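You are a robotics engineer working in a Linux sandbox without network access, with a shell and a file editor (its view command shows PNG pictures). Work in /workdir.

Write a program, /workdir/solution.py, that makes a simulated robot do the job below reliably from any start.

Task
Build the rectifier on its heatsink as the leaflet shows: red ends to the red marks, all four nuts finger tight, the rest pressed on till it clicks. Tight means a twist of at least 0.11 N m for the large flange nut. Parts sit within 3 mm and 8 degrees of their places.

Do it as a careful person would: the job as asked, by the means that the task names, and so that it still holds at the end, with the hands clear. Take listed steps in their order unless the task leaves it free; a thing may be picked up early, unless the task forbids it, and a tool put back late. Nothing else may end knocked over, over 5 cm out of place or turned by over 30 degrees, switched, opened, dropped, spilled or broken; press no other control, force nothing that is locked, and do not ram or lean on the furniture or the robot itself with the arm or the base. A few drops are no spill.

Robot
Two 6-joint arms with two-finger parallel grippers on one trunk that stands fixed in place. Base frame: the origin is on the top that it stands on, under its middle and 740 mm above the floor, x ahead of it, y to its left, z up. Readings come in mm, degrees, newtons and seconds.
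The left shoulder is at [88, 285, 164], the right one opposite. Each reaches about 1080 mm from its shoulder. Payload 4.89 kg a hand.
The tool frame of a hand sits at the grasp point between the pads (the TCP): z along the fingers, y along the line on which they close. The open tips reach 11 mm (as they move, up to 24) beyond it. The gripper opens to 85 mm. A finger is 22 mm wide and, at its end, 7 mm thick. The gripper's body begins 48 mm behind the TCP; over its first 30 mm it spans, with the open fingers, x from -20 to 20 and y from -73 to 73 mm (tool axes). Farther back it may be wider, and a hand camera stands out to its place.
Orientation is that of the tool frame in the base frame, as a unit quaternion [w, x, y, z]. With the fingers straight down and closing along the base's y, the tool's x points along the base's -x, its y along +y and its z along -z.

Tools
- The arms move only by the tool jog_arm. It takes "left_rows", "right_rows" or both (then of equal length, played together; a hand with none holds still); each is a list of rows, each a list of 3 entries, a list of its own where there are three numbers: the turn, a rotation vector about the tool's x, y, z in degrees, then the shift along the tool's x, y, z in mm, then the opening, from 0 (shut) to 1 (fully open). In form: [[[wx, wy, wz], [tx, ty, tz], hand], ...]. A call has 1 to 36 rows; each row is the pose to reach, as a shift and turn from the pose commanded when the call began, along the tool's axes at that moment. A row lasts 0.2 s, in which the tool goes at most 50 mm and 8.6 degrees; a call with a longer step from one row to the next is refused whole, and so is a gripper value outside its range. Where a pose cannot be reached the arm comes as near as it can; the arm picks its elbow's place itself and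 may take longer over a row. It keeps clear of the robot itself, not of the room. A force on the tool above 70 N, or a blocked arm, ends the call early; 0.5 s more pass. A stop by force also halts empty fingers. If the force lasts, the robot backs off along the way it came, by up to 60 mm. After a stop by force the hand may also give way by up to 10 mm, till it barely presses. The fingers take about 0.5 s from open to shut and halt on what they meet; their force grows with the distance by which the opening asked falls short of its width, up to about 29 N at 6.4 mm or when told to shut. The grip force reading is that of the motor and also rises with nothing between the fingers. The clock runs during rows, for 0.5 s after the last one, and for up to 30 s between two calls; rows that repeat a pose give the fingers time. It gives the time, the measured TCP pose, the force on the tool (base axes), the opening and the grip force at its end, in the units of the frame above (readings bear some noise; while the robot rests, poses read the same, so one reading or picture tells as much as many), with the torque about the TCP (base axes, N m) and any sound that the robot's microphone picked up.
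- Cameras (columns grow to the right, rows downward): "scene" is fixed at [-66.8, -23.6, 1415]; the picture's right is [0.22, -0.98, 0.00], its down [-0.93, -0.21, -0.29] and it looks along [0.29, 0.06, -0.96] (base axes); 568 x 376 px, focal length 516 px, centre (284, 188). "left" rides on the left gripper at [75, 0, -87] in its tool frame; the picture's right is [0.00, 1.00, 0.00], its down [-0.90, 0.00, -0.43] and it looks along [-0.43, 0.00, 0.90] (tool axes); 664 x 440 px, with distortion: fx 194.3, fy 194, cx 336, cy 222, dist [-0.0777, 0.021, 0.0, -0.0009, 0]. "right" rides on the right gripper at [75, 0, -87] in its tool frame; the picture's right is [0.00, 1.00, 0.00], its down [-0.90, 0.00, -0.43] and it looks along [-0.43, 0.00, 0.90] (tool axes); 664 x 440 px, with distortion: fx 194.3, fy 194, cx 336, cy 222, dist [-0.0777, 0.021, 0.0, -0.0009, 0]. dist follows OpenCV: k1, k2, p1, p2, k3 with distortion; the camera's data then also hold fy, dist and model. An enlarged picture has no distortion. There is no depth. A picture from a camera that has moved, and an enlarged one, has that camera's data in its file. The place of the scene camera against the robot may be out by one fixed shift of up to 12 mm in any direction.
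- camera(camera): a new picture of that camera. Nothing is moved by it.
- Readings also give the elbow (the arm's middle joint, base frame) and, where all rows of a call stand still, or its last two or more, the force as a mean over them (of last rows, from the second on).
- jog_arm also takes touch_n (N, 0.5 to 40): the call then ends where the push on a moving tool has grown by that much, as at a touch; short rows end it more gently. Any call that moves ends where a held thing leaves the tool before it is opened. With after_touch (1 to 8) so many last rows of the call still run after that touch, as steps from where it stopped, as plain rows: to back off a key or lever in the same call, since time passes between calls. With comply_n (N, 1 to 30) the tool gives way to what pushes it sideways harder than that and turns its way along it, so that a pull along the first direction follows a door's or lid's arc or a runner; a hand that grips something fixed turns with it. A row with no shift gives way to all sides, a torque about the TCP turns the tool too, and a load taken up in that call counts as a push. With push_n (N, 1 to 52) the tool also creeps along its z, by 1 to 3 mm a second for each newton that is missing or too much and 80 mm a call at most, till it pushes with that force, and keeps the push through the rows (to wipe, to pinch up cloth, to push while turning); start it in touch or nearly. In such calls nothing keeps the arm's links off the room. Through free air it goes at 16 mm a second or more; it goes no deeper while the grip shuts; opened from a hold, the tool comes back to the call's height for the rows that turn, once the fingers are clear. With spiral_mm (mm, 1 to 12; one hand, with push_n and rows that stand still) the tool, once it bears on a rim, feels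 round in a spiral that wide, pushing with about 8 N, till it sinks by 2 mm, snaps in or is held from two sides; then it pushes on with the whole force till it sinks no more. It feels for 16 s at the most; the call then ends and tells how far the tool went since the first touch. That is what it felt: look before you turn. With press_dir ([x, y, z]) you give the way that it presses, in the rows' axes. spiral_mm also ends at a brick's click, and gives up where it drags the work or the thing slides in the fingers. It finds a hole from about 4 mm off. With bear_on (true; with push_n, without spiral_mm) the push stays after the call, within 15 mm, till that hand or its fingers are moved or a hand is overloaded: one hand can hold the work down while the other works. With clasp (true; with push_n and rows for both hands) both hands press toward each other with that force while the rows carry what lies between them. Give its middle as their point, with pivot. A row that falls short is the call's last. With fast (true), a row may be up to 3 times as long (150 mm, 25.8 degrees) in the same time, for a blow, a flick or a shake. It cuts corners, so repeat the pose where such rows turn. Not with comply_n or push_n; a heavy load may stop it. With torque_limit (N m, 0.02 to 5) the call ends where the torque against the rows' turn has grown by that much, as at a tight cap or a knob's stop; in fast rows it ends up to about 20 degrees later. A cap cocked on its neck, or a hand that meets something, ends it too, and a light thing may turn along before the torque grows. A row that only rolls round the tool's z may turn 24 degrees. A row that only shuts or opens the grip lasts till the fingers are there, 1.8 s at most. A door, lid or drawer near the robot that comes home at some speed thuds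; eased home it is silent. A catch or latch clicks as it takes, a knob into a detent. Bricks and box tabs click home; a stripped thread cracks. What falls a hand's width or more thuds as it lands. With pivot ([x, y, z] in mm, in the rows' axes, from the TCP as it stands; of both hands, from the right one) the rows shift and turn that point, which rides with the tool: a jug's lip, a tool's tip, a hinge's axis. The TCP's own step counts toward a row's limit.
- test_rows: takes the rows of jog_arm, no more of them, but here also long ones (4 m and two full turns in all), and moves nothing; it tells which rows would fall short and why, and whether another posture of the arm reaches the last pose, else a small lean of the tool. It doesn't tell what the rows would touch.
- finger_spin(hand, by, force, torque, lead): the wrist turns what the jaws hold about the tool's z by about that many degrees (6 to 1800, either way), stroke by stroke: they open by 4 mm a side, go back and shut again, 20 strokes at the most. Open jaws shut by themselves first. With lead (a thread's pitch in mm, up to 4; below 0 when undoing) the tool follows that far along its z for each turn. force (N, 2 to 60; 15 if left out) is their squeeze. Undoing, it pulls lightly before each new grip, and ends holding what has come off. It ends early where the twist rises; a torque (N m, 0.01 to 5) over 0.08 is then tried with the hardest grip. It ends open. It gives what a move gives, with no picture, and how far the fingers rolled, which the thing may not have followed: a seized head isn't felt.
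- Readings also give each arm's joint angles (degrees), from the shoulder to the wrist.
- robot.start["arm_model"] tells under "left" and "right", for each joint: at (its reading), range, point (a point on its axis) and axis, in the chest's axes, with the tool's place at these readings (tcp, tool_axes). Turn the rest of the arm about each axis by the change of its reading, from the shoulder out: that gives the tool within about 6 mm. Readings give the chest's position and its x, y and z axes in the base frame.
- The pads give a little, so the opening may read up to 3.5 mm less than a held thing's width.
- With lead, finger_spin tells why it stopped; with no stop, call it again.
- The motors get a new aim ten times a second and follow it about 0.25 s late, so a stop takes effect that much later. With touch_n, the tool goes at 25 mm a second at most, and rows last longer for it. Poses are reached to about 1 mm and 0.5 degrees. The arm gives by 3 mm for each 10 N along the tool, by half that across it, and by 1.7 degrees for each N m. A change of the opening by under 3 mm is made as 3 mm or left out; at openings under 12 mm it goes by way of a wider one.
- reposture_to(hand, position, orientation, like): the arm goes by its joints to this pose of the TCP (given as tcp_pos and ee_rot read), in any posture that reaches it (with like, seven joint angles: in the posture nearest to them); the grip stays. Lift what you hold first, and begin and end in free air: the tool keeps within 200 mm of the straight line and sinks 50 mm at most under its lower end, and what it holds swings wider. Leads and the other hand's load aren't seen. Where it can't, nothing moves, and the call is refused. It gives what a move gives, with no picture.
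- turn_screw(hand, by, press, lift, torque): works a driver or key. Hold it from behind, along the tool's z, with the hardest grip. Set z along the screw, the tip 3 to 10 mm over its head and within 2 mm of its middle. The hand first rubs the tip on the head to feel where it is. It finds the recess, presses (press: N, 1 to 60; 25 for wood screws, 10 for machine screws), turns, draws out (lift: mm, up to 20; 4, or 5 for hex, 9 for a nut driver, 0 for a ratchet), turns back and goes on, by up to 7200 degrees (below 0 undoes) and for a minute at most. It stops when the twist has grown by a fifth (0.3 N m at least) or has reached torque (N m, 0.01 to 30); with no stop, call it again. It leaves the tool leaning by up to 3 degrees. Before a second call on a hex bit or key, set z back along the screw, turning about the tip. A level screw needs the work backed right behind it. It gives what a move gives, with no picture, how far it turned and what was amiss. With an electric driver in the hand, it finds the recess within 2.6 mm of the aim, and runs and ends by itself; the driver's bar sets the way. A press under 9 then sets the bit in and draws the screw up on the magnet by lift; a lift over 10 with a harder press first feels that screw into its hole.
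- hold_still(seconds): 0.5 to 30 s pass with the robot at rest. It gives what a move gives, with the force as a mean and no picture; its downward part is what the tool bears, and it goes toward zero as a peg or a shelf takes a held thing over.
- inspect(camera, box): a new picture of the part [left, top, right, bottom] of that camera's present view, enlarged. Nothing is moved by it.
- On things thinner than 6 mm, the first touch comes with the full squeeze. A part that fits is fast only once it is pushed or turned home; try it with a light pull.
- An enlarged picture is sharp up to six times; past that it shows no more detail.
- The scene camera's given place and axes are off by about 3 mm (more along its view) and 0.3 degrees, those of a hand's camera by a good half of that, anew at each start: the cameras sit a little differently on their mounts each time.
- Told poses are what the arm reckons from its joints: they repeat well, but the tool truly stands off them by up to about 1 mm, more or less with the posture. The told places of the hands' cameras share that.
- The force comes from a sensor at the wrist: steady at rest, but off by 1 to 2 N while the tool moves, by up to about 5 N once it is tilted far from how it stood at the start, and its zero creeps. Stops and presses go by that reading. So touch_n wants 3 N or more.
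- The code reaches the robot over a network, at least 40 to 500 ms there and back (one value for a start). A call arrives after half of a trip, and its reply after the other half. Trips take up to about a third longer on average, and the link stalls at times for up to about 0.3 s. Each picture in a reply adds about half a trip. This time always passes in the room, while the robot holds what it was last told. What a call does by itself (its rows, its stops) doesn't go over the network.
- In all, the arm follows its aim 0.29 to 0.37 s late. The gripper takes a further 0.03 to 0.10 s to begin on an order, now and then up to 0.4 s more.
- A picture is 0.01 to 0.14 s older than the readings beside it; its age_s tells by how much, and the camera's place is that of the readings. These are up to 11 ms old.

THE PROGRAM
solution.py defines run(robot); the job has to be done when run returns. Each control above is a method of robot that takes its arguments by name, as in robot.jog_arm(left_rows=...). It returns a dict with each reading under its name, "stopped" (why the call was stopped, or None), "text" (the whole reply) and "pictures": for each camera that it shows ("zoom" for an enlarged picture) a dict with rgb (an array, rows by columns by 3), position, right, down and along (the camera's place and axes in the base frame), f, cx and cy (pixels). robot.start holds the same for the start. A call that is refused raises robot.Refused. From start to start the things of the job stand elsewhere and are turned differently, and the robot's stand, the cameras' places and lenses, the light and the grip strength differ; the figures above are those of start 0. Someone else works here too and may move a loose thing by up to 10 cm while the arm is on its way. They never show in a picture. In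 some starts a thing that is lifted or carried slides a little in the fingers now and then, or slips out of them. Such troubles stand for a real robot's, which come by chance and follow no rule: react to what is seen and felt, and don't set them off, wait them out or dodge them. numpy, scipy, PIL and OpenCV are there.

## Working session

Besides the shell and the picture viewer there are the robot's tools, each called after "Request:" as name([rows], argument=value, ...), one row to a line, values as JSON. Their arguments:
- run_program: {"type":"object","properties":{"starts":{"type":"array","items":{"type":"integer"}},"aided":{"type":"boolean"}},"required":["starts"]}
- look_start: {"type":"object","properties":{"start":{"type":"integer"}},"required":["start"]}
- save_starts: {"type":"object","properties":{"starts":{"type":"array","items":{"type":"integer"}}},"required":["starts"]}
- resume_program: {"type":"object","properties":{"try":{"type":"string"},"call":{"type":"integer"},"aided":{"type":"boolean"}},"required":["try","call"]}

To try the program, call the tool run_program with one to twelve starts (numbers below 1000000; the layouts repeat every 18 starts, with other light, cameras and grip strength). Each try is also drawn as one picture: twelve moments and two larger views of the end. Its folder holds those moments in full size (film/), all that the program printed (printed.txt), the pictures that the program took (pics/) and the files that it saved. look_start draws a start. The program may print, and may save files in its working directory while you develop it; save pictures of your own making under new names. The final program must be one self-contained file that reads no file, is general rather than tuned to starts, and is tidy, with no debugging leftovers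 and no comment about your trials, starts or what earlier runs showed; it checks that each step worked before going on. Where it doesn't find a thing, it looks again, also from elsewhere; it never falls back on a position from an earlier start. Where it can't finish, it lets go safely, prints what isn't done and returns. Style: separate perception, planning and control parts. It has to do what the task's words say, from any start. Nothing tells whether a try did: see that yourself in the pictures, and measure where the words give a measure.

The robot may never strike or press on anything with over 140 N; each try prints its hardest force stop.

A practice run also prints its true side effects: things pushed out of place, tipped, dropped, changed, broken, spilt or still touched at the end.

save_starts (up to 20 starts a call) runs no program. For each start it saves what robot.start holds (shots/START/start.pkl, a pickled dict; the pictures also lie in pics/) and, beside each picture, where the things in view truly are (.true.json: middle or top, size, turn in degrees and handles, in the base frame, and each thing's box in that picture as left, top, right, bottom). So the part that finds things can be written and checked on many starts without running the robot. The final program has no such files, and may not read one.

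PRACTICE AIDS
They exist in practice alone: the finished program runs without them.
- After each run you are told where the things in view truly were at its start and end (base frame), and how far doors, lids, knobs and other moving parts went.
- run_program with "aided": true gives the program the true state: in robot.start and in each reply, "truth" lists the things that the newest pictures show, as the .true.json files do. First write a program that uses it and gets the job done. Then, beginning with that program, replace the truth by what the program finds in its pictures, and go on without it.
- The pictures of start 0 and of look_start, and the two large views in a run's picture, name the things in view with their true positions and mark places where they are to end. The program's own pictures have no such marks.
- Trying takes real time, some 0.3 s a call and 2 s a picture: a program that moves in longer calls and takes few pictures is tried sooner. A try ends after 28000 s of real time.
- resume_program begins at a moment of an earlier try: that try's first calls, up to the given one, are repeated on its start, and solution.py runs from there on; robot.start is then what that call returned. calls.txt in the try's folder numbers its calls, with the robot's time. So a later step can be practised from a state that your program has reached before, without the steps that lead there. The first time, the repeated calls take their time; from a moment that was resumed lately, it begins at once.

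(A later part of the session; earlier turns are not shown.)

```bash
cd /workdir && cat src/22_fit.py src/24_plan.py src/26_find.py src/27_measure.py
```

```text
EDGE_WEIGHT = 0.15
FINE_REACHES = (8, 6, 4, 3, 2, 2)


class Fit:
    """A fitted pose, with the share of the shape's visible edges that the pictures bear out."""

    def __init__(self, where, matches, covariance):
        self.pose, self.covariance = where, covariance
        self.count = sum(match.count for match in matches)
        good = sum(((np.abs(m.offset) < 1.2) & (m.strength > 0.2)).sum() for m in matches)
        self.share = good / max(self.count, 1)


def spread(shifts, turns, axes=np.eye(3)):
    """Information matrix of a pose known to within these shifts and turns along the axes."""
    both = np.kron(np.eye(2), axes)
    return both @ np.diag(1 / np.square(np.r_[shifts, turns])) @ both.T


def fit_pose(views, shape, start, information, reaches=FINE_REACHES, covers=None, prior=None):
    """Moves a shape till its edges lie on those of the pictures. `information` tells how well
    `prior` (or the start) is known; `covers` gives for a view what may hide the shape."""
    where, prior = start, start if prior is None else prior
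    for reach in (*reaches, None):
        matches = [EdgeMatch(view, shape, where, reach or 2, covers(view) if covers else ())
                   for view in views]
        pivot = apply(where, shape.middle)
        error = np.r_[pivot - apply(prior, shape.middle), turn_vector(where[:3, :3] @ prior[:3, :3].T)]
        normal, pull = information.copy(), -information @ error
        for match in matches:
            if match.count:
                jacobian = match.pose_jacobian(pivot)
                weights = match.weights(reach or 2) * EDGE_WEIGHT / max(1, (reach or 2) / 3) ** 2
                normal += jacobian.T @ (jacobian * weights[:, None])
                pull += jacobian.T @ (weights * match.offset)
        if reach is None:
            return Fit(where, matches, np.linalg.inv(normal))
        where = nudged(where, np.linalg.solve(normal, pull), pivot)


def fit_mount(view):
    """How the camera truly sits on its hand, from a picture of the hand's own pads: the shift
    and turn, and the share of the pads' edges that bear it out."""
    pads, mount = pads_shape(view.opening), np.zeros(6)
    known = np.diag(1 / np.square([2.5] * 3 + [0.1] * 3))
    for reach in (24, 18, 12, 9, 6, 4, 3, 2, 2):
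        view.mount = pose(mount[:3], turn(mount[3:]))
        match = EdgeMatch(view, pads, view.tool, reach)
        jacobian = match.mount_jacobian()
        weights = match.weights(reach) * EDGE_WEIGHT / max(1, reach / 3) ** 2
        mount = mount + np.linalg.solve(known + jacobian.T @ (jacobian * weights[:, None]),
                                        jacobian.T @ (weights * match.offset) - known @ mount)
    return mount, Fit(view.tool, [match], None).share


def reaches_for(view, point, distance):
    """Falling widths of search, in pixels, that find edges up to a distance in mm away."""
    widest = max(distance * view.scale(point), 4.0)
    return (*np.geomspace(widest, 2, math.ceil(math.log(widest / 2, 1.45)) + 1), 2)


def hand_cover(view):
    """The gripper that carries a view's camera, as something that hides what lies behind."""
    if view.tool is None:
        return []
    return [(fingers_shape(round(view.opening)), view.tool)]


@functools.lru_cache(maxsize=None)
def fingers_shape(width):
    solids = hand_shape(width).solids
    return Shape(solids[:1] + solids[3:], spacing=50.0)


class PlanView(View):
    """Pictures taken from one place, joined into one that looks straight down on a part of the
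    bench. The first picture takes in all the others and sets their brightness."""

    def __init__(self, views, low, high, pixel_size):
        first = views[0]
        columns, rows = np.ceil((np.asarray(high) - low) / pixel_size).astype(int)
        super().__init__({"rgb": np.zeros((rows, columns, 3), np.float32), "position": first.eye,
                          "right": X, "down": -Y, "along": -Z, "f": first.eye[2] / pixel_size,
                          "cx": (first.eye[0] - low[0]) / pixel_size,
                          "cy": (high[1] - first.eye[1]) / pixel_size},
                         tool=first.tool, opening=first.opening)
        self.pixel_size = pixel_size
        coarse = self.on_level(8.0 * pixel_grid(columns // 8 + 2, rows // 8 + 2), 0.0)
        fine = pixel_grid(columns, rows) / 8
        total = np.zeros((rows, columns), np.float32)
        for view in views:
            pixels = lookup(view.project(coarse).astype(np.float32), fine)
            colours = lookup(view.rgb.astype(np.float32), pixels)
            inside = np.minimum(pixels, np.float32([view.width - 1, view.height - 1]) - pixels)
            weight = np.clip(np.minimum(inside[..., 0], inside[..., 1]) / 12, 0, 1)
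            samples = colours[::6, ::6]
            if view is first:
                reference, weight = samples, weight * 1e-3
            else:
                usable = ((weight[::6, ::6] > 0) & (np.minimum(samples, reference).min(2) > 35)
                          & (np.maximum(samples, reference).max(2) < 240))
                if usable.any():
                    colours = colours * np.median(reference[usable] / samples[usable], 0)
            self.rgb += colours * weight[..., None]
            total += weight
        self.rgb /= np.maximum(total, 1e-9)[..., None]
        self.smooth = cv2.GaussianBlur(self.rgb, (0, 0), 0.8)
        self.seen = total > 0


def pixel_grid(columns, rows):
    return np.dstack(np.meshgrid(np.arange(columns, dtype=np.float32), np.arange(rows, dtype=np.float32)))


def fill(image, pixels, value):
    """Paints the convex outline of some pixels."""
    corners = cv2.convexHull(np.round(np.clip(pixels, -2e4, 2e4) * 8).astype(np.int32))
    cv2.fillConvexPoly(image, corners, value, shift=3)


def bench_colour(rgb, usable):
    """The colour of the bare bench at every pixel, shadows and all."""
    small = cv2.resize(rgb, None, fx=0.125, fy=0.125, interpolation=cv2.INTER_AREA)
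    usable = cv2.resize(usable.astype(np.float32), small.shape[1::-1], interpolation=cv2.INTER_AREA) > 0.9
    logs = np.log(small + 4)
    tint = logs - logs.mean(2, keepdims=True)
    usable &= (np.abs(tint).max(2) < 0.25) & (small.min(2) > 25) & (small.max(2) < 250)
    if not usable.any():
        return np.full_like(rgb, 128)
    samples = np.c_[tint[usable] / 0.025, logs[usable].mean(1) / 0.25]
    tried = samples[::len(samples) // 60 + 1]
    centre = tried[np.argmax((np.linalg.norm(tried[:, None] - samples, axis=2) < 1).sum(1))]
    usable &= np.linalg.norm(tint / 0.025 - centre[:3], axis=2) < 2.6
    field = np.broadcast_to(np.median(logs[usable], 0), logs.shape)
    for blur, tolerance in ((14, 0.7), (6, 0.3), (3, 0.14)):
        weight = (usable & (np.abs((logs - field).mean(2)) < tolerance)).astype(np.float32)
        field = field + (cv2.GaussianBlur((logs - field) * weight[..., None], (0, 0), blur)
                         / (cv2.GaussianBlur(weight, (0, 0), blur)[..., None] + 0.02))
    return cv2.resize(np.exp(field) - 4, rgb.shape[1::-1], interpolation=cv2.INTER_LINEAR)


def ramp(value, zero, one):
    return np.clip((value - zero) / (one - zero), 0, 1)


def colour_maps(rgb, bench):
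    """For each colour of the parts, how well every pixel agrees with it (0 to 1)."""
    red, green, blue = cv2.split(np.log((rgb + 4) / (bench + 4)).astype(np.float32))
    light = np.maximum(np.maximum(red, green), blue)
    tint, hue = cv2.cartToPolar(red - green, blue - green, angleInDegrees=True)

    def hued(middle, width, least):
        return ramp(np.abs(wrap(hue - middle)), width + 3, width - 3) * ramp(tint, 0.6 * least, 1.2 * least)

    pale = ramp(tint, 0.24, 0.14)
    maps = {"red": hued(5, 24, 0.28), "yellow": hued(-90, 13, 0.5), "blue": hued(140, 28, 0.34),
            "wood": hued(-63, 12, 0.22), "white": pale * ramp(light, 0.12, 0.3),
            "black": ramp(tint, 0.4, 0.25) * ramp(light, -0.2, -0.55),
            "thing": ramp(np.hypot(tint / 0.06, light / 0.2), 0.7, 1.3)}
    glare = (np.maximum(0.5 * ramp(light, 0.35, 0.55), 0.8 * ramp(rgb[..., 0], 225, 245))
             * (1 - np.maximum(maps["red"], maps["yellow"])))
    maps["copper"] = np.maximum(hued(-38, 16, 0.26), glare)
    maps["brass"] = np.maximum(hued(-66, 14, 0.18), glare)
    maps["steel"] = np.maximum(hued(145, 35, 0.085) * ramp(tint, 0.55, 0.4), 0.8 * maps["white"])
    maps["hole"] = np.maximum(ramp(light, -0.15, -0.45), 0.4 * maps["steel"])
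    return maps


class Thing:
    """A part of some kind at a pose. `quality` tells how well the pictures bore it out."""

    def __init__(self, kind, where, quality=1.0):
        self.kind, self.pose, self.quality = kind, where, quality

    @property
    def middle(self):
        return apply(self.pose, self.kind.shape.middle)

    @property
    def hull(self):
        return apply(self.pose, self.kind.shape.hull)

    @property
    def level(self):
        """The height of what it lies on."""
        lowest = self.hull[:, 2].min()
        return lowest if lowest > 10 else 0.0


def resting(kind, up, yaw, spot):
    """The pose of a part that lies with one direction up, its middle straight over a spot."""
    axis = np.cross(up, Z)
    tip_over = turn((unit(axis) if axis.any() else X) * angle_between(up, Z))
    rotation = turn(Z * yaw) @ tip_over
    middle = rotation @ kind.shape.middle
    return pose(spot - [middle[0], middle[1], (kind.shape.hull @ rotation[2]).min()], rotation)


def stencils(shape, where, project, size):
    """How a shape looks from above: a mask for each of its colours, and one for all of it."""
    patches = [(apply(where, solid.points), solid.colour) for solid in shape.solids]
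    patches.sort(key=lambda patch: round(patch[0][:, 2].mean()))
    patches += [(apply(where, mark.points), mark.colour) for mark in shape.marks
                if mark.colour and where[2, :3] @ mark.normal > 0.7]
    colours = list({colour for _, colour in patches})
    labels = np.zeros(size, np.uint8)
    for points, colour in patches:
        fill(labels, project(points), 1 + colours.index(colour))
    return {colour: labels == 1 + k for k, colour in enumerate(colours) if colour}, labels > 0


CLEAR_FIND, LEAST_FIND = 0.75, 0.5


class Finder:
    """Finds the parts in a plan view. `free` is where they are still looked for."""

    def __init__(self, plan, spheres, fixtures=()):
        self.plan = plan
        hidden = (~plan.seen).astype(np.uint8)
        for *centre, radius in spheres[spheres[:, 2] + spheres[:, 3] < plan.eye[2] - 30]:
            sight = unit(centre - plan.eye)
            across = unit(np.cross(sight, Y))
            rim = circle(radius, sides=12) @ np.array([across, np.cross(sight, across)])
            fill(hidden, plan.project(centre + rim), 1)
        for shape, where in hand_cover(plan):
            for solid in shape.solids:
                fill(hidden, plan.project(apply(where, solid.points)), 1)
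        self.open = hidden == 0
        self.free = self.open.copy()
        for shape, where in fixtures:
            self.block_out(shape, where, 3.0)
        self.maps = colour_maps(plan.smooth, bench_colour(plan.smooth, self.free))

    def block_out(self, shape, where, margin=2.0):
        mask = np.zeros(self.free.shape, np.uint8)
        for solid in shape.solids:
            fill(mask, self.plan.project(apply(where, solid.points)), 1)
        size = 2 * round(margin / self.plan.pixel_size) + 1
        self.free &= cv2.dilate(mask, np.ones((size, size), np.uint8)) == 0

    def keep_to(self, outline):
        mask = np.zeros(self.free.shape, np.uint8)
        fill(mask, self.plan.project(outline), 1)
        self.free &= mask > 0

    def shows(self, points, mask=None):
        """Which of the points lie in the part of the picture that is open to view."""
        pixels = self.plan.project(points)
        mask = self.open if mask is None else mask
        inside = self.plan.contains(pixels) & (points[..., 2] < self.plan.eye[2])
        column, row = np.where(inside[..., None], pixels, 0).round().astype(int).transpose(-1, *range(pixels.ndim - 1))
        return inside & mask[row, column]

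    def blobs(self, colour, usable, least_width=0):
        """Areas (mm^2), middles, half sizes and masks of the patches of a colour, largest first."""
        mask = ((self.maps[colour] > 0.55) & usable).astype(np.uint8)
        mask = cv2.morphologyEx(mask, cv2.MORPH_CLOSE, np.ones((3, 3), np.uint8))
        size = round(least_width / self.plan.pixel_size / 2) * 2 + 1
        mask = cv2.morphologyEx(mask, cv2.MORPH_OPEN, np.ones((size, size), np.uint8))
        _, labels, stats, _ = cv2.connectedComponentsWithStats(mask)
        for k in 1 + np.argsort(-stats[1:, 4]):
            yield (stats[k, 4] * self.plan.pixel_size ** 2, stats[k, :2] + stats[k, 2:4] // 2,
                   stats[k, 2:4].max() / 2, lambda k=k: labels == k)

    def heatsink(self):
        """The heatsink's fit, by its two red marks, or None."""
        marks = [self.plan.on_level(middle, HEATSINK_TOP) for area, middle, *_
                 in self.blobs("red", self.open) if 110 < area < 420]
        fits = []
        for a, b in itertools.permutations(marks, 2):
            if abs(np.linalg.norm(b - a) - 72) < 6:
                start = pose((a + b) / 2, turn(Z * heading(b - a))) @ pose((0, 57, 0))
                fits.append(fit_pose([self.plan], HEATSINK, start, spread((4, 4, 0.5), (0.1, 0.1, 3)),
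                                     covers=hand_cover))
        best = max(fits, key=lambda fit: fit.share, default=None)
        return best if best and best.share > 0.45 and best.count > 200 else None

    def parts(self, kinds=KINDS, tumbled=(), level=0.0):
        """The parts of these kinds that lie at about a level. Those of a tumbled kind may lie
        any way up. Clear finds come first, doubtful ones share out what is left."""
        found, doubtful = [], []
        for colour, rivals in itertools.groupby(kinds, lambda kind: kind.colour):
            rivals, untried = list(rivals), np.ones_like(self.free)
            lies = [(kind, up) for kind in rivals for up in kind.ups
                    if up is Z or kind in tumbled or kind.unsteady]
            for _ in range(12):
                blobs = self.blobs(colour, self.free & untried, rivals[0].least_width)
                area, middle, half, mask = next(blobs, (0,) * 4)
                if area < rivals[0].least_area:
                    break
                thing = self.identify(lies, middle, half, level)
                if thing and thing.quality > CLEAR_FIND:
                    found.append(thing)
                    self.block_out(thing.kind.shape, thing.pose)
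                else:
                    doubtful += [thing] if thing else []
                    untried &= ~mask()
        for thing in sorted(doubtful, key=lambda thing: -thing.quality * thing.kind.shape.radius ** 0.1):
            if self.agreement(thing.kind, thing.pose) > 0.3:
                found.append(thing)
                self.block_out(thing.kind.shape, thing.pose)
        return found

    def _evidence(self, colour, middle, half):
        """A cut-out round a pixel: 1 for the colour, -1 against it, 0 where that isn't known."""
        cut = [cv2.remap(image, pixel_grid(2 * half, 2 * half) + np.float32(middle - half), None,
                         cv2.INTER_NEAREST) for image in (self.maps[colour], self.free.view(np.uint8))]
        return (2 * cut[0] - 1) * cut[1]

    def identify(self, lies, middle, half, level):
        """The part that best explains a patch round a pixel, given as (kind, up) what it may be."""
        radius = lies[0][0].shape.radius / self.plan.pixel_size
        if half > 3 * radius:
            return None
        things = [self.refine(kind, where) for kind, where in self._guesses(lies, middle, half, level)]
        best = max(things, key=lambda thing: thing.quality + 0.06 * (thing.pose[2, 2] > 0.9))
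        return best if best.quality > LEAST_FIND else None

    def _guesses(self, lies, middle, half, level):
        """The few resting poses that explain the colours round a pixel best."""
        radius = lies[0][0].shape.radius / self.plan.pixel_size
        step = max(1, round(radius / 22))
        size = round(1.25 * radius / step) + 3
        play = round(min(half, radius) * 0.6 / step) + 3
        reach = size + play

        @functools.lru_cache(maxsize=None)
        def evidence(colour):
            return cv2.resize(self._evidence(colour, middle, reach * step), (2 * reach, 2 * reach),
                              interpolation=cv2.INTER_AREA)

        guesses = []
        for kind, up in lies:
            height = level + apply(resting(kind, up, 0, np.zeros(3)), kind.shape.middle)[2]
            spot = np.r_[self.plan.on_level(middle, height)[:2], level]
            span = (kind.period or 1) if abs(up[2]) > 0.99 else 360
            for yaw in np.arange(0, span, min(15, 400 / kind.shape.radius)):
                masks, whole = stencils(kind.shape, resting(kind, up, yaw, spot),
                                        lambda p: (self.plan.project(p) - middle + 0.5) / step + size - 0.5,
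                                        (2 * size, 2 * size))
                masks = {colour: mask.astype(np.float32) for colour, mask in masks.items()}
                score = sum(cv2.matchTemplate(evidence(colour), mask, cv2.TM_CCORR)
                            for colour, mask in masks.items())
                _, gain, _, corner = cv2.minMaxLoc(score)
                pixel = middle + (np.array(corner) - play) * step
                spot_there = np.r_[self.plan.on_level(pixel, height)[:2], level]
                guesses.append((gain, kind, tuple(up), yaw, spot_there))
        guesses.sort(key=lambda guess: -guess[0])
        chosen = []
        for gain, kind, up, yaw, spot in guesses:
            period = (kind.period or 1) if abs(up[2]) > 0.99 else 360
            if (gain >= guesses[0][0] - 0.3 * abs(guesses[0][0]) and len(chosen) < 6
                    and not any(kind is k and up == u and abs(wrap(yaw - y, period)) < 25
                                for k, u, y, _ in chosen)):
                chosen.append((kind, up, yaw, spot))
        return [(kind, resting(kind, np.array(up), yaw, spot)) for kind, up, yaw, spot in chosen]

    def refine(self, kind, start):
        """The part fitted near a pose: lying flat, or else propped on something."""
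        reach = min(12.0, max(4.0, kind.shape.radius / 9 / self.plan.pixel_size))
        reaches = (reach, 0.7 * reach, *FINE_REACHES[2:])
        flat = fit_pose([self.plan], kind.shape, start, spread((4, 4, 0.3), (0.3, 0.3, 8)), reaches, hand_cover)
        fits = [(flat.share, flat)]
        if kind.shape.radius > 40:
            free = fit_pose([self.plan], kind.shape, flat.pose, spread((8, 8, 8), (8, 8, 8)), reaches, hand_cover)
            fits.append((free.share - 0.06, free))
        share, fit = max(fits, key=lambda pair: pair[0])
        return Thing(kind, fit.pose, math.sqrt(max(share, 0) * self.agreement(kind, fit.pose)))

    def agreement(self, kind, where):
        """How well the colours on and round a part agree with a pose of it (0 to 1)."""
        middle = self.plan.project(apply(where, kind.shape.middle)).round()
        half = round(1.4 * kind.shape.radius / self.plan.pixel_size) + 8
        masks, whole = stencils(kind.shape, where, lambda p: self.plan.project(p) - middle + half,
                                (2 * half, 2 * half))
        evidence = {colour: self._evidence(colour, middle, half) for colour in {*masks, kind.colour}}
        known = evidence[kind.colour] != 0
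        if not whole.any() or known[whole].mean() < 0.6:
            return 0.0
        shares = [(mask.sum() ** 0.5, 0.5 + 0.5 * evidence[colour][mask].mean())
                  for colour, mask in masks.items() if mask.any()]
        weights, shares = np.array(shares).T
        inside = np.exp(np.average(np.log(0.1 + 0.9 * shares), weights=weights))
        distance = cv2.distanceTransform((~whole).view(np.uint8), cv2.DIST_L2, 3) * self.plan.pixel_size
        around = np.maximum(evidence[kind.colour][(distance > 1.5) & (distance < 5)], 0).mean()
        return float(np.clip(inside - (0.5 if kind.colour == "black" else 1.2) * around, 0, 1))


class LeafletFinder:
    """Gathers, picture by picture, where the lower edge of the leaflet behind the heatsink runs."""

    def __init__(self, heatsink):
        self.frames = [heatsink @ pose((0, distance, -HEATSINK_TOP), turn(Z * yaw))
                       for yaw in range(-9, 10) for distance in range(140, 270, 3)]
        self.along = np.arange(-380, 381, 5.0)
        self.votes = np.zeros((len(self.frames), len(self.along)))

    def add(self, finder):
        line = self.along[:, None] * X
        sides = []
        for offsets in ((3, 7, 14), (-3, -7, -14)):
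            points = [np.array([apply(frame, line + Y * offset) for frame in self.frames]) for offset in offsets]
            sides.append((np.mean([lookup(finder.maps["thing"], finder.plan.project(p)) for p in points], 0),
                          finder.shows(points[-1])))
        (behind, open_behind), (before, open_before) = sides
        self.votes += (behind - before - 0.35) * open_behind * open_before

    def best(self):
        """The pose of the middle of that edge, or None while too little of it was seen."""
        sums = cv2.boxFilter(self.votes, -1, (round(LEAFLET_WIDTH / 5) + 1, 1), normalize=False,
                             borderType=cv2.BORDER_CONSTANT) - np.abs(self.along) / 1000
        row, column = np.unravel_index(sums.argmax(), sums.shape)
        return self.frames[row] @ pose(self.along[column] * X) if sums.max() > 8 else None


def examine(view, thing, spheres, fixtures, tumbled):
    """The part that a close picture shows where a thing is expected, or None."""
    kind = thing.kind
    corners = view.on_level(view.project(thing.hull), 0.0)[:, :2]
    plan = PlanView([view], corners.min(0) - 30, corners.max(0) + 30,
                    max(0.2, (np.ptp(corners, axis=0).max() + 60) / 460))
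    finder = Finder(plan, spheres, fixtures)
    found = [finder.refine(kind, thing.pose), *finder.parts([kind], tumbled, thing.level)]
    near = [other for other in found if np.linalg.norm(other.middle - thing.middle) < kind.shape.radius + 15]
    best = max(near, key=lambda other: other.quality + 0.04 * (other.pose[2, 2] > 0.9))
    return best if best.quality > LEAST_FIND + 0.05 else None


def fit_lying(view, thing):
    """The fit of a part whose pose on the bench is nearly known."""
    propped = thing.kind.unsteady
    information = spread((1.5, 1.5, 1.0 if propped else 0.3),
                         (*[1.0 if propped else 0.2] * 2, 2.0 if thing.kind.period else 0.01))
    return fit_pose([view], thing.kind.shape, thing.pose, information,
                    reaches_for(view, thing.middle, 2.5), hand_cover)


def fit_held(view, kind, held):
    """The fit of a part between the fingers. It may have slid or turned in the plane of the pads."""
    expected, axes = view.tool @ held, view.tool[:3, :3]
    pivot = apply(view.tool, Z * 18)
    reaches = reaches_for(view, pivot, 2.0)
    steady = fit_pose([view], kind.shape, expected, spread((0.8, 0.5, 0.6), (0.5, 0.7, 0.5), axes),
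                      reaches, hand_cover)
    if steady.share > 0.7:
        return steady
    loose = spread((3, 0.5, 3), (1, 8, 0.7), axes)
    slid = [fit_pose([view], kind.shape, nudged(expected, np.r_[axes @ (x, 0, z), axes[:, 1] * angle], pivot),
                     loose, reaches, hand_cover)
            for x in (0, -4, 4) for z in (0, 4, 9) for angle in (0, -12, 12)]
    best = max(slid, key=lambda fit: fit.share)
    return best if best.share > steady.share + 0.1 else steady


def fit_work(view, done, heatsink, covers, distance):
    """The fit of the heatsink with the parts on it, known to within a distance."""
    return fit_pose([view], assembly_shape(done), heatsink,
                    spread((distance / 2, distance / 2, 0.4), (0.1, 0.1, distance / 6)),
                    reaches_for(view, heatsink[:3, 3], distance), lambda view: hand_cover(view) + covers)


def fit_placed(view, kind, place, others):
    """The fit of a part that should sit in its place."""
    yaw = {0: 0.01, 60: 20.0}.get(kind.period, 1.5)
    starts = [place @ pose(rotation=turn(Z * angle)) for angle in ((0, 20, 40) if kind is NUT else (0,))]
    return max((fit_pose([view], kind.shape, start, spread((0.8, 0.8, 1.5), (1, 1, yaw)),
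                         reaches_for(view, place[:3, 3], 2.5), lambda view: hand_cover(view) + others)
                for start in starts), key=lambda fit: fit.share)
```

```bash
cd /workdir && cat src/28_bench.py src/30_kinematics.py src/32_space.py
```

```text
class Bench:
    """What is known of the work place: the heatsink, the leaflet, the loose things, how many
    steps are done, and how often each cell of the bench has been looked at."""

    def __init__(self, heatsink):
        self.heatsink = heatsink
        self.leaflet_finder, self.leaflet = LeafletFinder(heatsink), None
        self.loose, self.refuted, self.tumbled, self.done = [], [], set(), 0
        x, y = np.meshgrid(np.arange(-600, 521, 20.0), np.arange(-360, 401, 20.0))
        outside = (np.abs(x) > 112) | (np.abs(y) > 82)
        self.cells = apply(heatsink, np.c_[x[outside], y[outside], np.full(outside.sum(), -HEATSINK_TOP)])
        self.odds = np.where((np.abs(x + 10) < 450) & (y > -300) & (y < 240), 1.0, 0.05)[outside]
        self.looks = np.zeros(len(self.cells))

    @property
    def outline(self):
        """The part of the bench that belongs to this job."""
        return apply(self.heatsink, np.c_[oblong(1260, 790, -115, 25), np.full(4, -HEATSINK_TOP)])

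    def place(self, step):
        return self.heatsink @ step.place

    def fitted(self):
        return [(step.kind.shape, self.place(step)) for step in STEPS[:self.done]]

    def fixtures(self):
        """The things that stay where they are, as (shape, pose)."""
        leaflet = [] if self.leaflet is None else [(LEAFLET, self.leaflet)]
        return [(HEATSINK_BODY, self.heatsink), *self.fitted(), *leaflet]

    def left(self, kind):
        """How many things of a kind are still loose."""
        return kind.count - sum(step.kind is kind for step in STEPS[:self.done])

    def known(self, kind):
        """The likeliest finds of a kind, no more than there can be."""
        things = sorted((thing for thing in self.loose if thing.kind is kind), key=lambda t: -t.quality)
        return things[:self.left(kind)]

    def obstacles(self, but=None):
        return self.fixtures() + [(kind.shape, thing.pose) for kind in KINDS
                                  for thing in self.known(kind) if thing is not but]

    def add(self, thing):
        """Takes in a find, unless a better one stands in the same spot."""
        thing.quality -= 0.1 * sum(kind is thing.kind and np.linalg.norm(spot - thing.middle) < 15
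                                   for kind, spot in self.refuted)
        rivals = [other for other in self.loose if np.linalg.norm((other.middle - thing.middle)[:2])
                  < (0.4 * thing.kind.shape.radius + 8 if other.kind.colour == thing.kind.colour else 9)
                  and (other.kind is LINK_REST) == (thing.kind is LINK_REST)]
        if all(thing.quality > other.quality - 0.03 for other in rivals):
            self.loose = [other for other in self.loose if other not in rivals] + [thing]

    def remove(self, thing):
        """A thing has left its spot, so what it hid has not been seen."""
        self.loose.remove(thing)
        under = apply(inverse(thing.pose), self.cells) - thing.kind.shape.middle
        self.looks[(np.abs(under) < (thing.kind.shape.high - thing.kind.shape.low) / 2 + 12).all(1)] = 0

    def suspect(self, spot, radius):
        """Something may have turned up near a spot."""
        near = np.linalg.norm(self.cells[:, :2] - spot[:2], axis=1) < radius
        self.looks[near] = -1

    def wanted(self):
        """How much is to be gained from a look at each cell."""
        return self.odds * 0.12 ** self.looks


# ======================================================================================
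# Planning: the arms' postures, clearances and paths
# ======================================================================================

FINGERS_DOWN = np.diag([-1.0, 1.0, -1.0])
UPPER_ARM, FOREARM, SIDE_STEP, WRIST_STEP, TOOL_LENGTH = 425.0, 392.0, 134.0, 100.0, 242.0


def pointing_down(yaw, lean=0.0):
    """Tool orientation turned by yaw about the vertical and leaned about its closing line."""
    return turn(Z * yaw) @ FINGERS_DOWN @ turn(Y * lean)


def beads(start, end, radius, count):
    return np.c_[np.linspace(start, end, count), np.full(count, radius)]


def sphere_gap(a, b):
    return (np.linalg.norm(a[:, None, :3] - b[None, :, :3], axis=2) - a[:, None, 3] - b[None, :, 3]).min()


MAST = np.vstack([beads((0, 0, 0), (0, 0, 70), 52, 3), beads((-85, 0, 100), (48, 0, 100), 32, 7),
                  beads((0, 0, 100), (-240, 0, 1100), 24, 36)])
HAND_BEADS = np.array([(0, 0, -142, 42), (-8, 0, -105, 48), (80, 0, -100, 30), (0, 0, -65, 30),
                       (0, 45, -75, 28), (0, -45, -75, 28), (0, 38, -38, 25), (0, -38, -38, 25)], float)
FINGER_BEADS = np.array([(0, 20, 3, 22), (0, -20, 3, 22)], float)


class Linkage:
    """One arm. A posture is (swing, reach, height, pitch, bend, roll): the first joint, the place
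    of the first wrist joint in the arm's plane, and the three angles of the wrist."""

    def __init__(self, model, chest):
        self.base = np.array(model["point"][0], float) + chest
        self.mirror = np.array([1.0, math.copysign(1, model["axis"][0][2]), 1.0])
        self.limits = np.array([model["range"][k] for k in (0, 1, 3, 4, 5, 6)], float)

    def posture(self, tool):
        """The posture that puts the tool at a pose, or None."""
        along, across = tool[:3, 2] * self.mirror, tool[:3, 0] * self.mirror
        wrist = (tool[:3, 3] - self.base) * self.mirror - TOOL_LENGTH * along
        radius = math.hypot(wrist[0], wrist[1])
        if radius < SIDE_STEP + 10:
            return None
        swing = heading(wrist) - math.degrees(math.asin(SIDE_STEP / radius))
        ahead, side = self._plane(swing)
        bend = -math.asin(np.clip(along @ side, -1, 1))
        hang = along + side * math.sin(bend)
        pitch = math.atan2(-hang @ ahead, -hang[2])
        link = math.cos(pitch) * ahead - math.sin(pitch) * Z
        first = wrist - WRIST_STEP * link
        roll = math.atan2(-np.cross(link, across) @ along, -link @ across)
        return np.array([wrap(swing), first @ ahead, first[2], *np.degrees([pitch, bend, roll])])

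    @staticmethod
    def _plane(swing):
        c, s = math.cos(math.radians(swing)), math.sin(math.radians(swing))
        return np.array([c, s, 0]), np.array([-s, c, 0])

    def joints(self, posture):
        """The six joint angles of a posture, or None beyond the arm's span."""
        swing, reach, height, pitch, bend, roll = posture
        cosine = (reach ** 2 + height ** 2 - UPPER_ARM ** 2 - FOREARM ** 2) / (2 * UPPER_ARM * FOREARM)
        if abs(cosine) > 1:
            return None
        elbow = math.acos(cosine)
        lift = math.atan2(reach, height) - math.atan2(FOREARM * math.sin(elbow), UPPER_ARM + FOREARM * cosine)
        lift, elbow = math.degrees(lift), math.degrees(elbow)
        return np.array([swing, lift, elbow, lift + elbow - pitch, 90 + bend, roll])

    def allows(self, posture):
        joints = None if posture is None else self.joints(posture)
        margin = np.array([2, 2, 1, 2, 2, 2])
        return (joints is not None and joints[2] > 14 and abs(posture[4]) < 66
                and np.all(joints > self.limits[:, 0] + margin)
                and np.all(joints < self.limits[:, 1] - margin))

    def _wrist(self, posture):
        ahead, side = self._plane(posture[0])
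        pitch, bend, roll = np.radians(posture[3:])
        link = math.cos(pitch) * ahead - math.sin(pitch) * Z
        along = -(math.sin(pitch) * ahead + math.cos(pitch) * Z) * math.cos(bend) - side * math.sin(bend)
        across = -link * math.cos(roll) - np.cross(along, link) * math.sin(roll)
        return ahead, side, link, along, across, posture[1] * ahead + posture[2] * Z

    def tool(self, posture):
        _, side, link, along, across, first = self._wrist(posture)
        point = first + SIDE_STEP * side + WRIST_STEP * link + TOOL_LENGTH * along
        along, across = along * self.mirror, across * self.mirror
        return pose(self.base + point * self.mirror, np.array([across, np.cross(along, across), along]).T)

    def spheres(self, posture):
        """The arm as spheres: (base and upper arm, elbow and forearm, wrist, hand)."""
        ahead, side, link, along, _, first = self._wrist(posture)
        lift = math.radians(self.joints(posture)[1])
        elbow = UPPER_ARM * (math.sin(lift) * ahead + math.cos(lift) * Z)
        second, third = first + SIDE_STEP * side, first + SIDE_STEP * side + WRIST_STEP * link
        groups = [np.vstack([beads(-self.base[2] * Z, -self.base[2] * Z, 76, 1),
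                             beads(-110 * Z, 20 * Z, 62, 4), beads(40 * side, 158 * side, 62, 4),
                             beads(138 * side, elbow + 138 * side, 53, 11)]),
                  np.vstack([beads(elbow + 20 * side, elbow + 150 * side, 58, 4),
                             beads(elbow + 7 * side, first + 7 * side, 41, 12)]),
                  np.vstack([beads(first - 6 * side, second, 42, 5), beads(second - 20 * link, third, 42, 5),
                             beads(third - 20 * along, third + 70 * along, 42, 4)])]
        for group in groups:
            group[:, :3] = self.base + group[:, :3] * self.mirror
        return (*groups, np.c_[apply(self.tool(posture), HAND_BEADS[:, :3]), HAND_BEADS[:, 3]])


TRAVEL_MARGIN = 18.0
CLUTTER_TOP = 50.0
PARKING = [np.array([swing, 150, 760, 0, 0, 0], float) for swing in (75, 120, 20, -30)]


class Room:
    """What the arms keep clear of: walls (outward normal, offset) and boxes (pose, low, high).
    The `work` is a box that the hands go near only when they have something to do there."""

    def __init__(self, walls, boxes, work):
        self.normals = np.array([normal for normal, _ in walls], float)
        self.offsets = np.array([offset for _, offset in walls], float)
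        self.boxes, self.work = [self._box(*box) for box in boxes], self._box(*work)

    @staticmethod
    def _box(frame, low, high):
        return inverse(frame), np.add(low, high) / 2, np.subtract(high, low) / 2

    @staticmethod
    def _box_gap(box, spheres):
        back, middle, half = box
        beyond = np.abs(apply(back, spheres[:, :3]) - middle) - half
        return (np.linalg.norm(np.maximum(beyond, 0), axis=1) + np.minimum(beyond.max(1), 0)
                - spheres[:, 3]).min()

    def clearance(self, spheres):
        walls = (self.offsets - spheres[:, :3] @ self.normals.T - spheres[:, 3:]).min()
        return min(walls, *(self._box_gap(box, spheres) for box in self.boxes))

    def headroom(self, spheres):
        """The gap to the work and to whatever may lie on the bench."""
        return min(self._box_gap(self.work, spheres), (spheres[:, 2] - spheres[:, 3]).min() - CLUTTER_TOP)


def unknown_room():
    """The space that is free wherever the heatsink may stand."""
    return Room([(X, 540), (Y, 650), (-Y, 650)], [(np.eye(4), (-600, 200, -700), (-185, 900, 310))],
                (np.eye(4), (380, -900, 0), (900, 900, 270)))


def known_room(bench):
    """The walls, a cabinet, the neighbour's things and the leaflet, as they stand to the heatsink."""
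    x, y = bench.heatsink[:2, 3]
    leaflet, half = bench.leaflet, LEAFLET_WIDTH / 2 + 6
    if leaflet is None:
        leaflet, half = bench.heatsink @ pose((0, 165, -HEATSINK_TOP)), half + 80
    top = max([HEATSINK.high[2]] + [step.place[2, 3] + step.kind.shape.high[2] for step in STEPS[:bench.done]])
    return Room([(X, x + 430), (Y, y + 760)],
                [(pose((x, y, 0)), (-900, 280, -700), (-505, 800, 230)),
                 (pose((x, y, 0)), (100, -1200, 0), (430, -560, 270)),
                 (leaflet @ pose(rotation=turn(X * -30)), (-half, 0, 0), (half, 120, 310))],
                (bench.heatsink, (-106, -75, -HEATSINK_TOP), (106, 75, top)))


def load_spheres(shape, held):
    """Spheres that enclose a shape held at a pose in the tool's frame."""
    size = shape.high - shape.low
    longest, count = size.argmax(), math.ceil(size.max() / 18)
    centres = np.tile(shape.middle, (count, 1))
    centres[:, longest] = shape.low[longest] + size[longest] * (np.arange(count) + 0.5) / count
    size[longest] /= count
    return np.c_[apply(held, centres), np.full(count, np.linalg.norm(size) / 2)]


class Space:
    """The free space of one arm, given the room, the other arm's spheres and what it carries
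    (spheres in the tool's frame)."""

    def __init__(self, linkage, room, other, load=None):
        self.linkage, self.room = linkage, room
        self.robot = np.vstack([MAST, other])
        self.tips = FINGER_BEADS if load is None else np.vstack([FINGER_BEADS, load])

    def gaps(self, posture, travelling=True):
        """The gaps of a posture to the room, the rest of the robot, the arm itself and the things
        below. At work, the hand and its load may come near the room and these things."""
        if not self.linkage.allows(posture):
            return np.full(5, -np.inf)
        upper, fore, wrist, body = self.linkage.spheres(posture)
        tips = np.c_[apply(self.linkage.tool(posture), self.tips[:, :3]), self.tips[:, 3]]
        hand, outer = np.vstack([body, tips]), np.vstack([upper[5:], fore, wrist])
        whole = np.vstack([outer, hand])
        shy = whole if travelling else outer
        return np.array([self.room.clearance(shy), sphere_gap(whole, self.robot),
                         sphere_gap(np.vstack([wrist, hand]), upper), sphere_gap(hand, fore) + 10,
                         self.room.headroom(shy)])

    def clearance(self, posture, travelling=True):
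        return self.gaps(posture, travelling).min()

    def hover(self, tool, way, least):
        """The pose from which the tool goes in: back along a way till it is free to travel."""
        spheres = np.vstack([HAND_BEADS, self.tips])
        for distance in np.arange(least, 240, 6.0):
            raised = shifted(tool, way * distance)
            there = np.c_[apply(raised, spheres[:, :3]), spheres[:, 3]]
            if min(self.room.headroom(there), self.room.clearance(there)) > 4:
                break
        return raised

    def steps(self, start, goal, length=42.0, angle=7.5):
        """Postures from start to goal, close enough together to be rows."""
        shares = np.linspace(0, 1, 9)[:, None]
        tools = [self.linkage.tool(p) for p in start + shares * (goal - start)]
        longest = np.max([gap(a, b) for a, b in zip(tools, tools[1:])], 0) * 8
        count = max(1, math.ceil(max(longest[0] / length, longest[1] / angle,
                                     abs(goal[0] - start[0]) / 9)))
        return start + np.arange(1, count + 1)[:, None] / count * (goal - start)

    def path(self, start, goal):
        """Postures that lead from start to goal with room to spare, or None."""
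        needed = np.minimum(TRAVEL_MARGIN, np.minimum(self.gaps(start), self.gaps(goal)) - 2)
        if not np.isfinite(needed).all():
            return None
        for vias in self._detours(start, goal):
            if all((self.gaps(via) >= needed).all() for via in vias):
                corners = [start, *vias, goal]
                postures = np.vstack([self.steps(a, b) for a, b in zip(corners, corners[1:])])
                order = np.argsort(np.arange(len(postures)) % 4, kind="stable")
                if all((self.gaps(p) >= needed).all() for p in postures[order]):
                    return postures
        return None

    @staticmethod
    def _detours(start, goal):
        def raised(posture, height):
            return np.r_[posture[:2], max(posture[2], height), posture[3:]]

        yield []
        top = max(start[2], goal[2])
        for rise in (0, 40, 90, 160):
            yield [raised(start, top + rise), raised(goal, top + rise)]
        chance = np.random.default_rng(0)
        for attempt in range(400):
            ends = [start, goal] if attempt % 2 else [start + chance.random() * (goal - start)]
            scatter = np.array([12, 90, 70, 10, 10, 0]) * (0.5 + attempt % 160 / 80)
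            vias = [end + scatter * chance.normal(size=6) + [0, 0, 40, 0, 0, 0] for end in ends]
            if attempt % 4 == 1:
                vias[0][5], vias[1][5] = start[5], goal[5]
                vias.insert(1, np.r_[vias[0][:5], goal[5]] if attempt % 8 == 1
                            else np.r_[vias[1][:5], start[5]])
            yield vias
```

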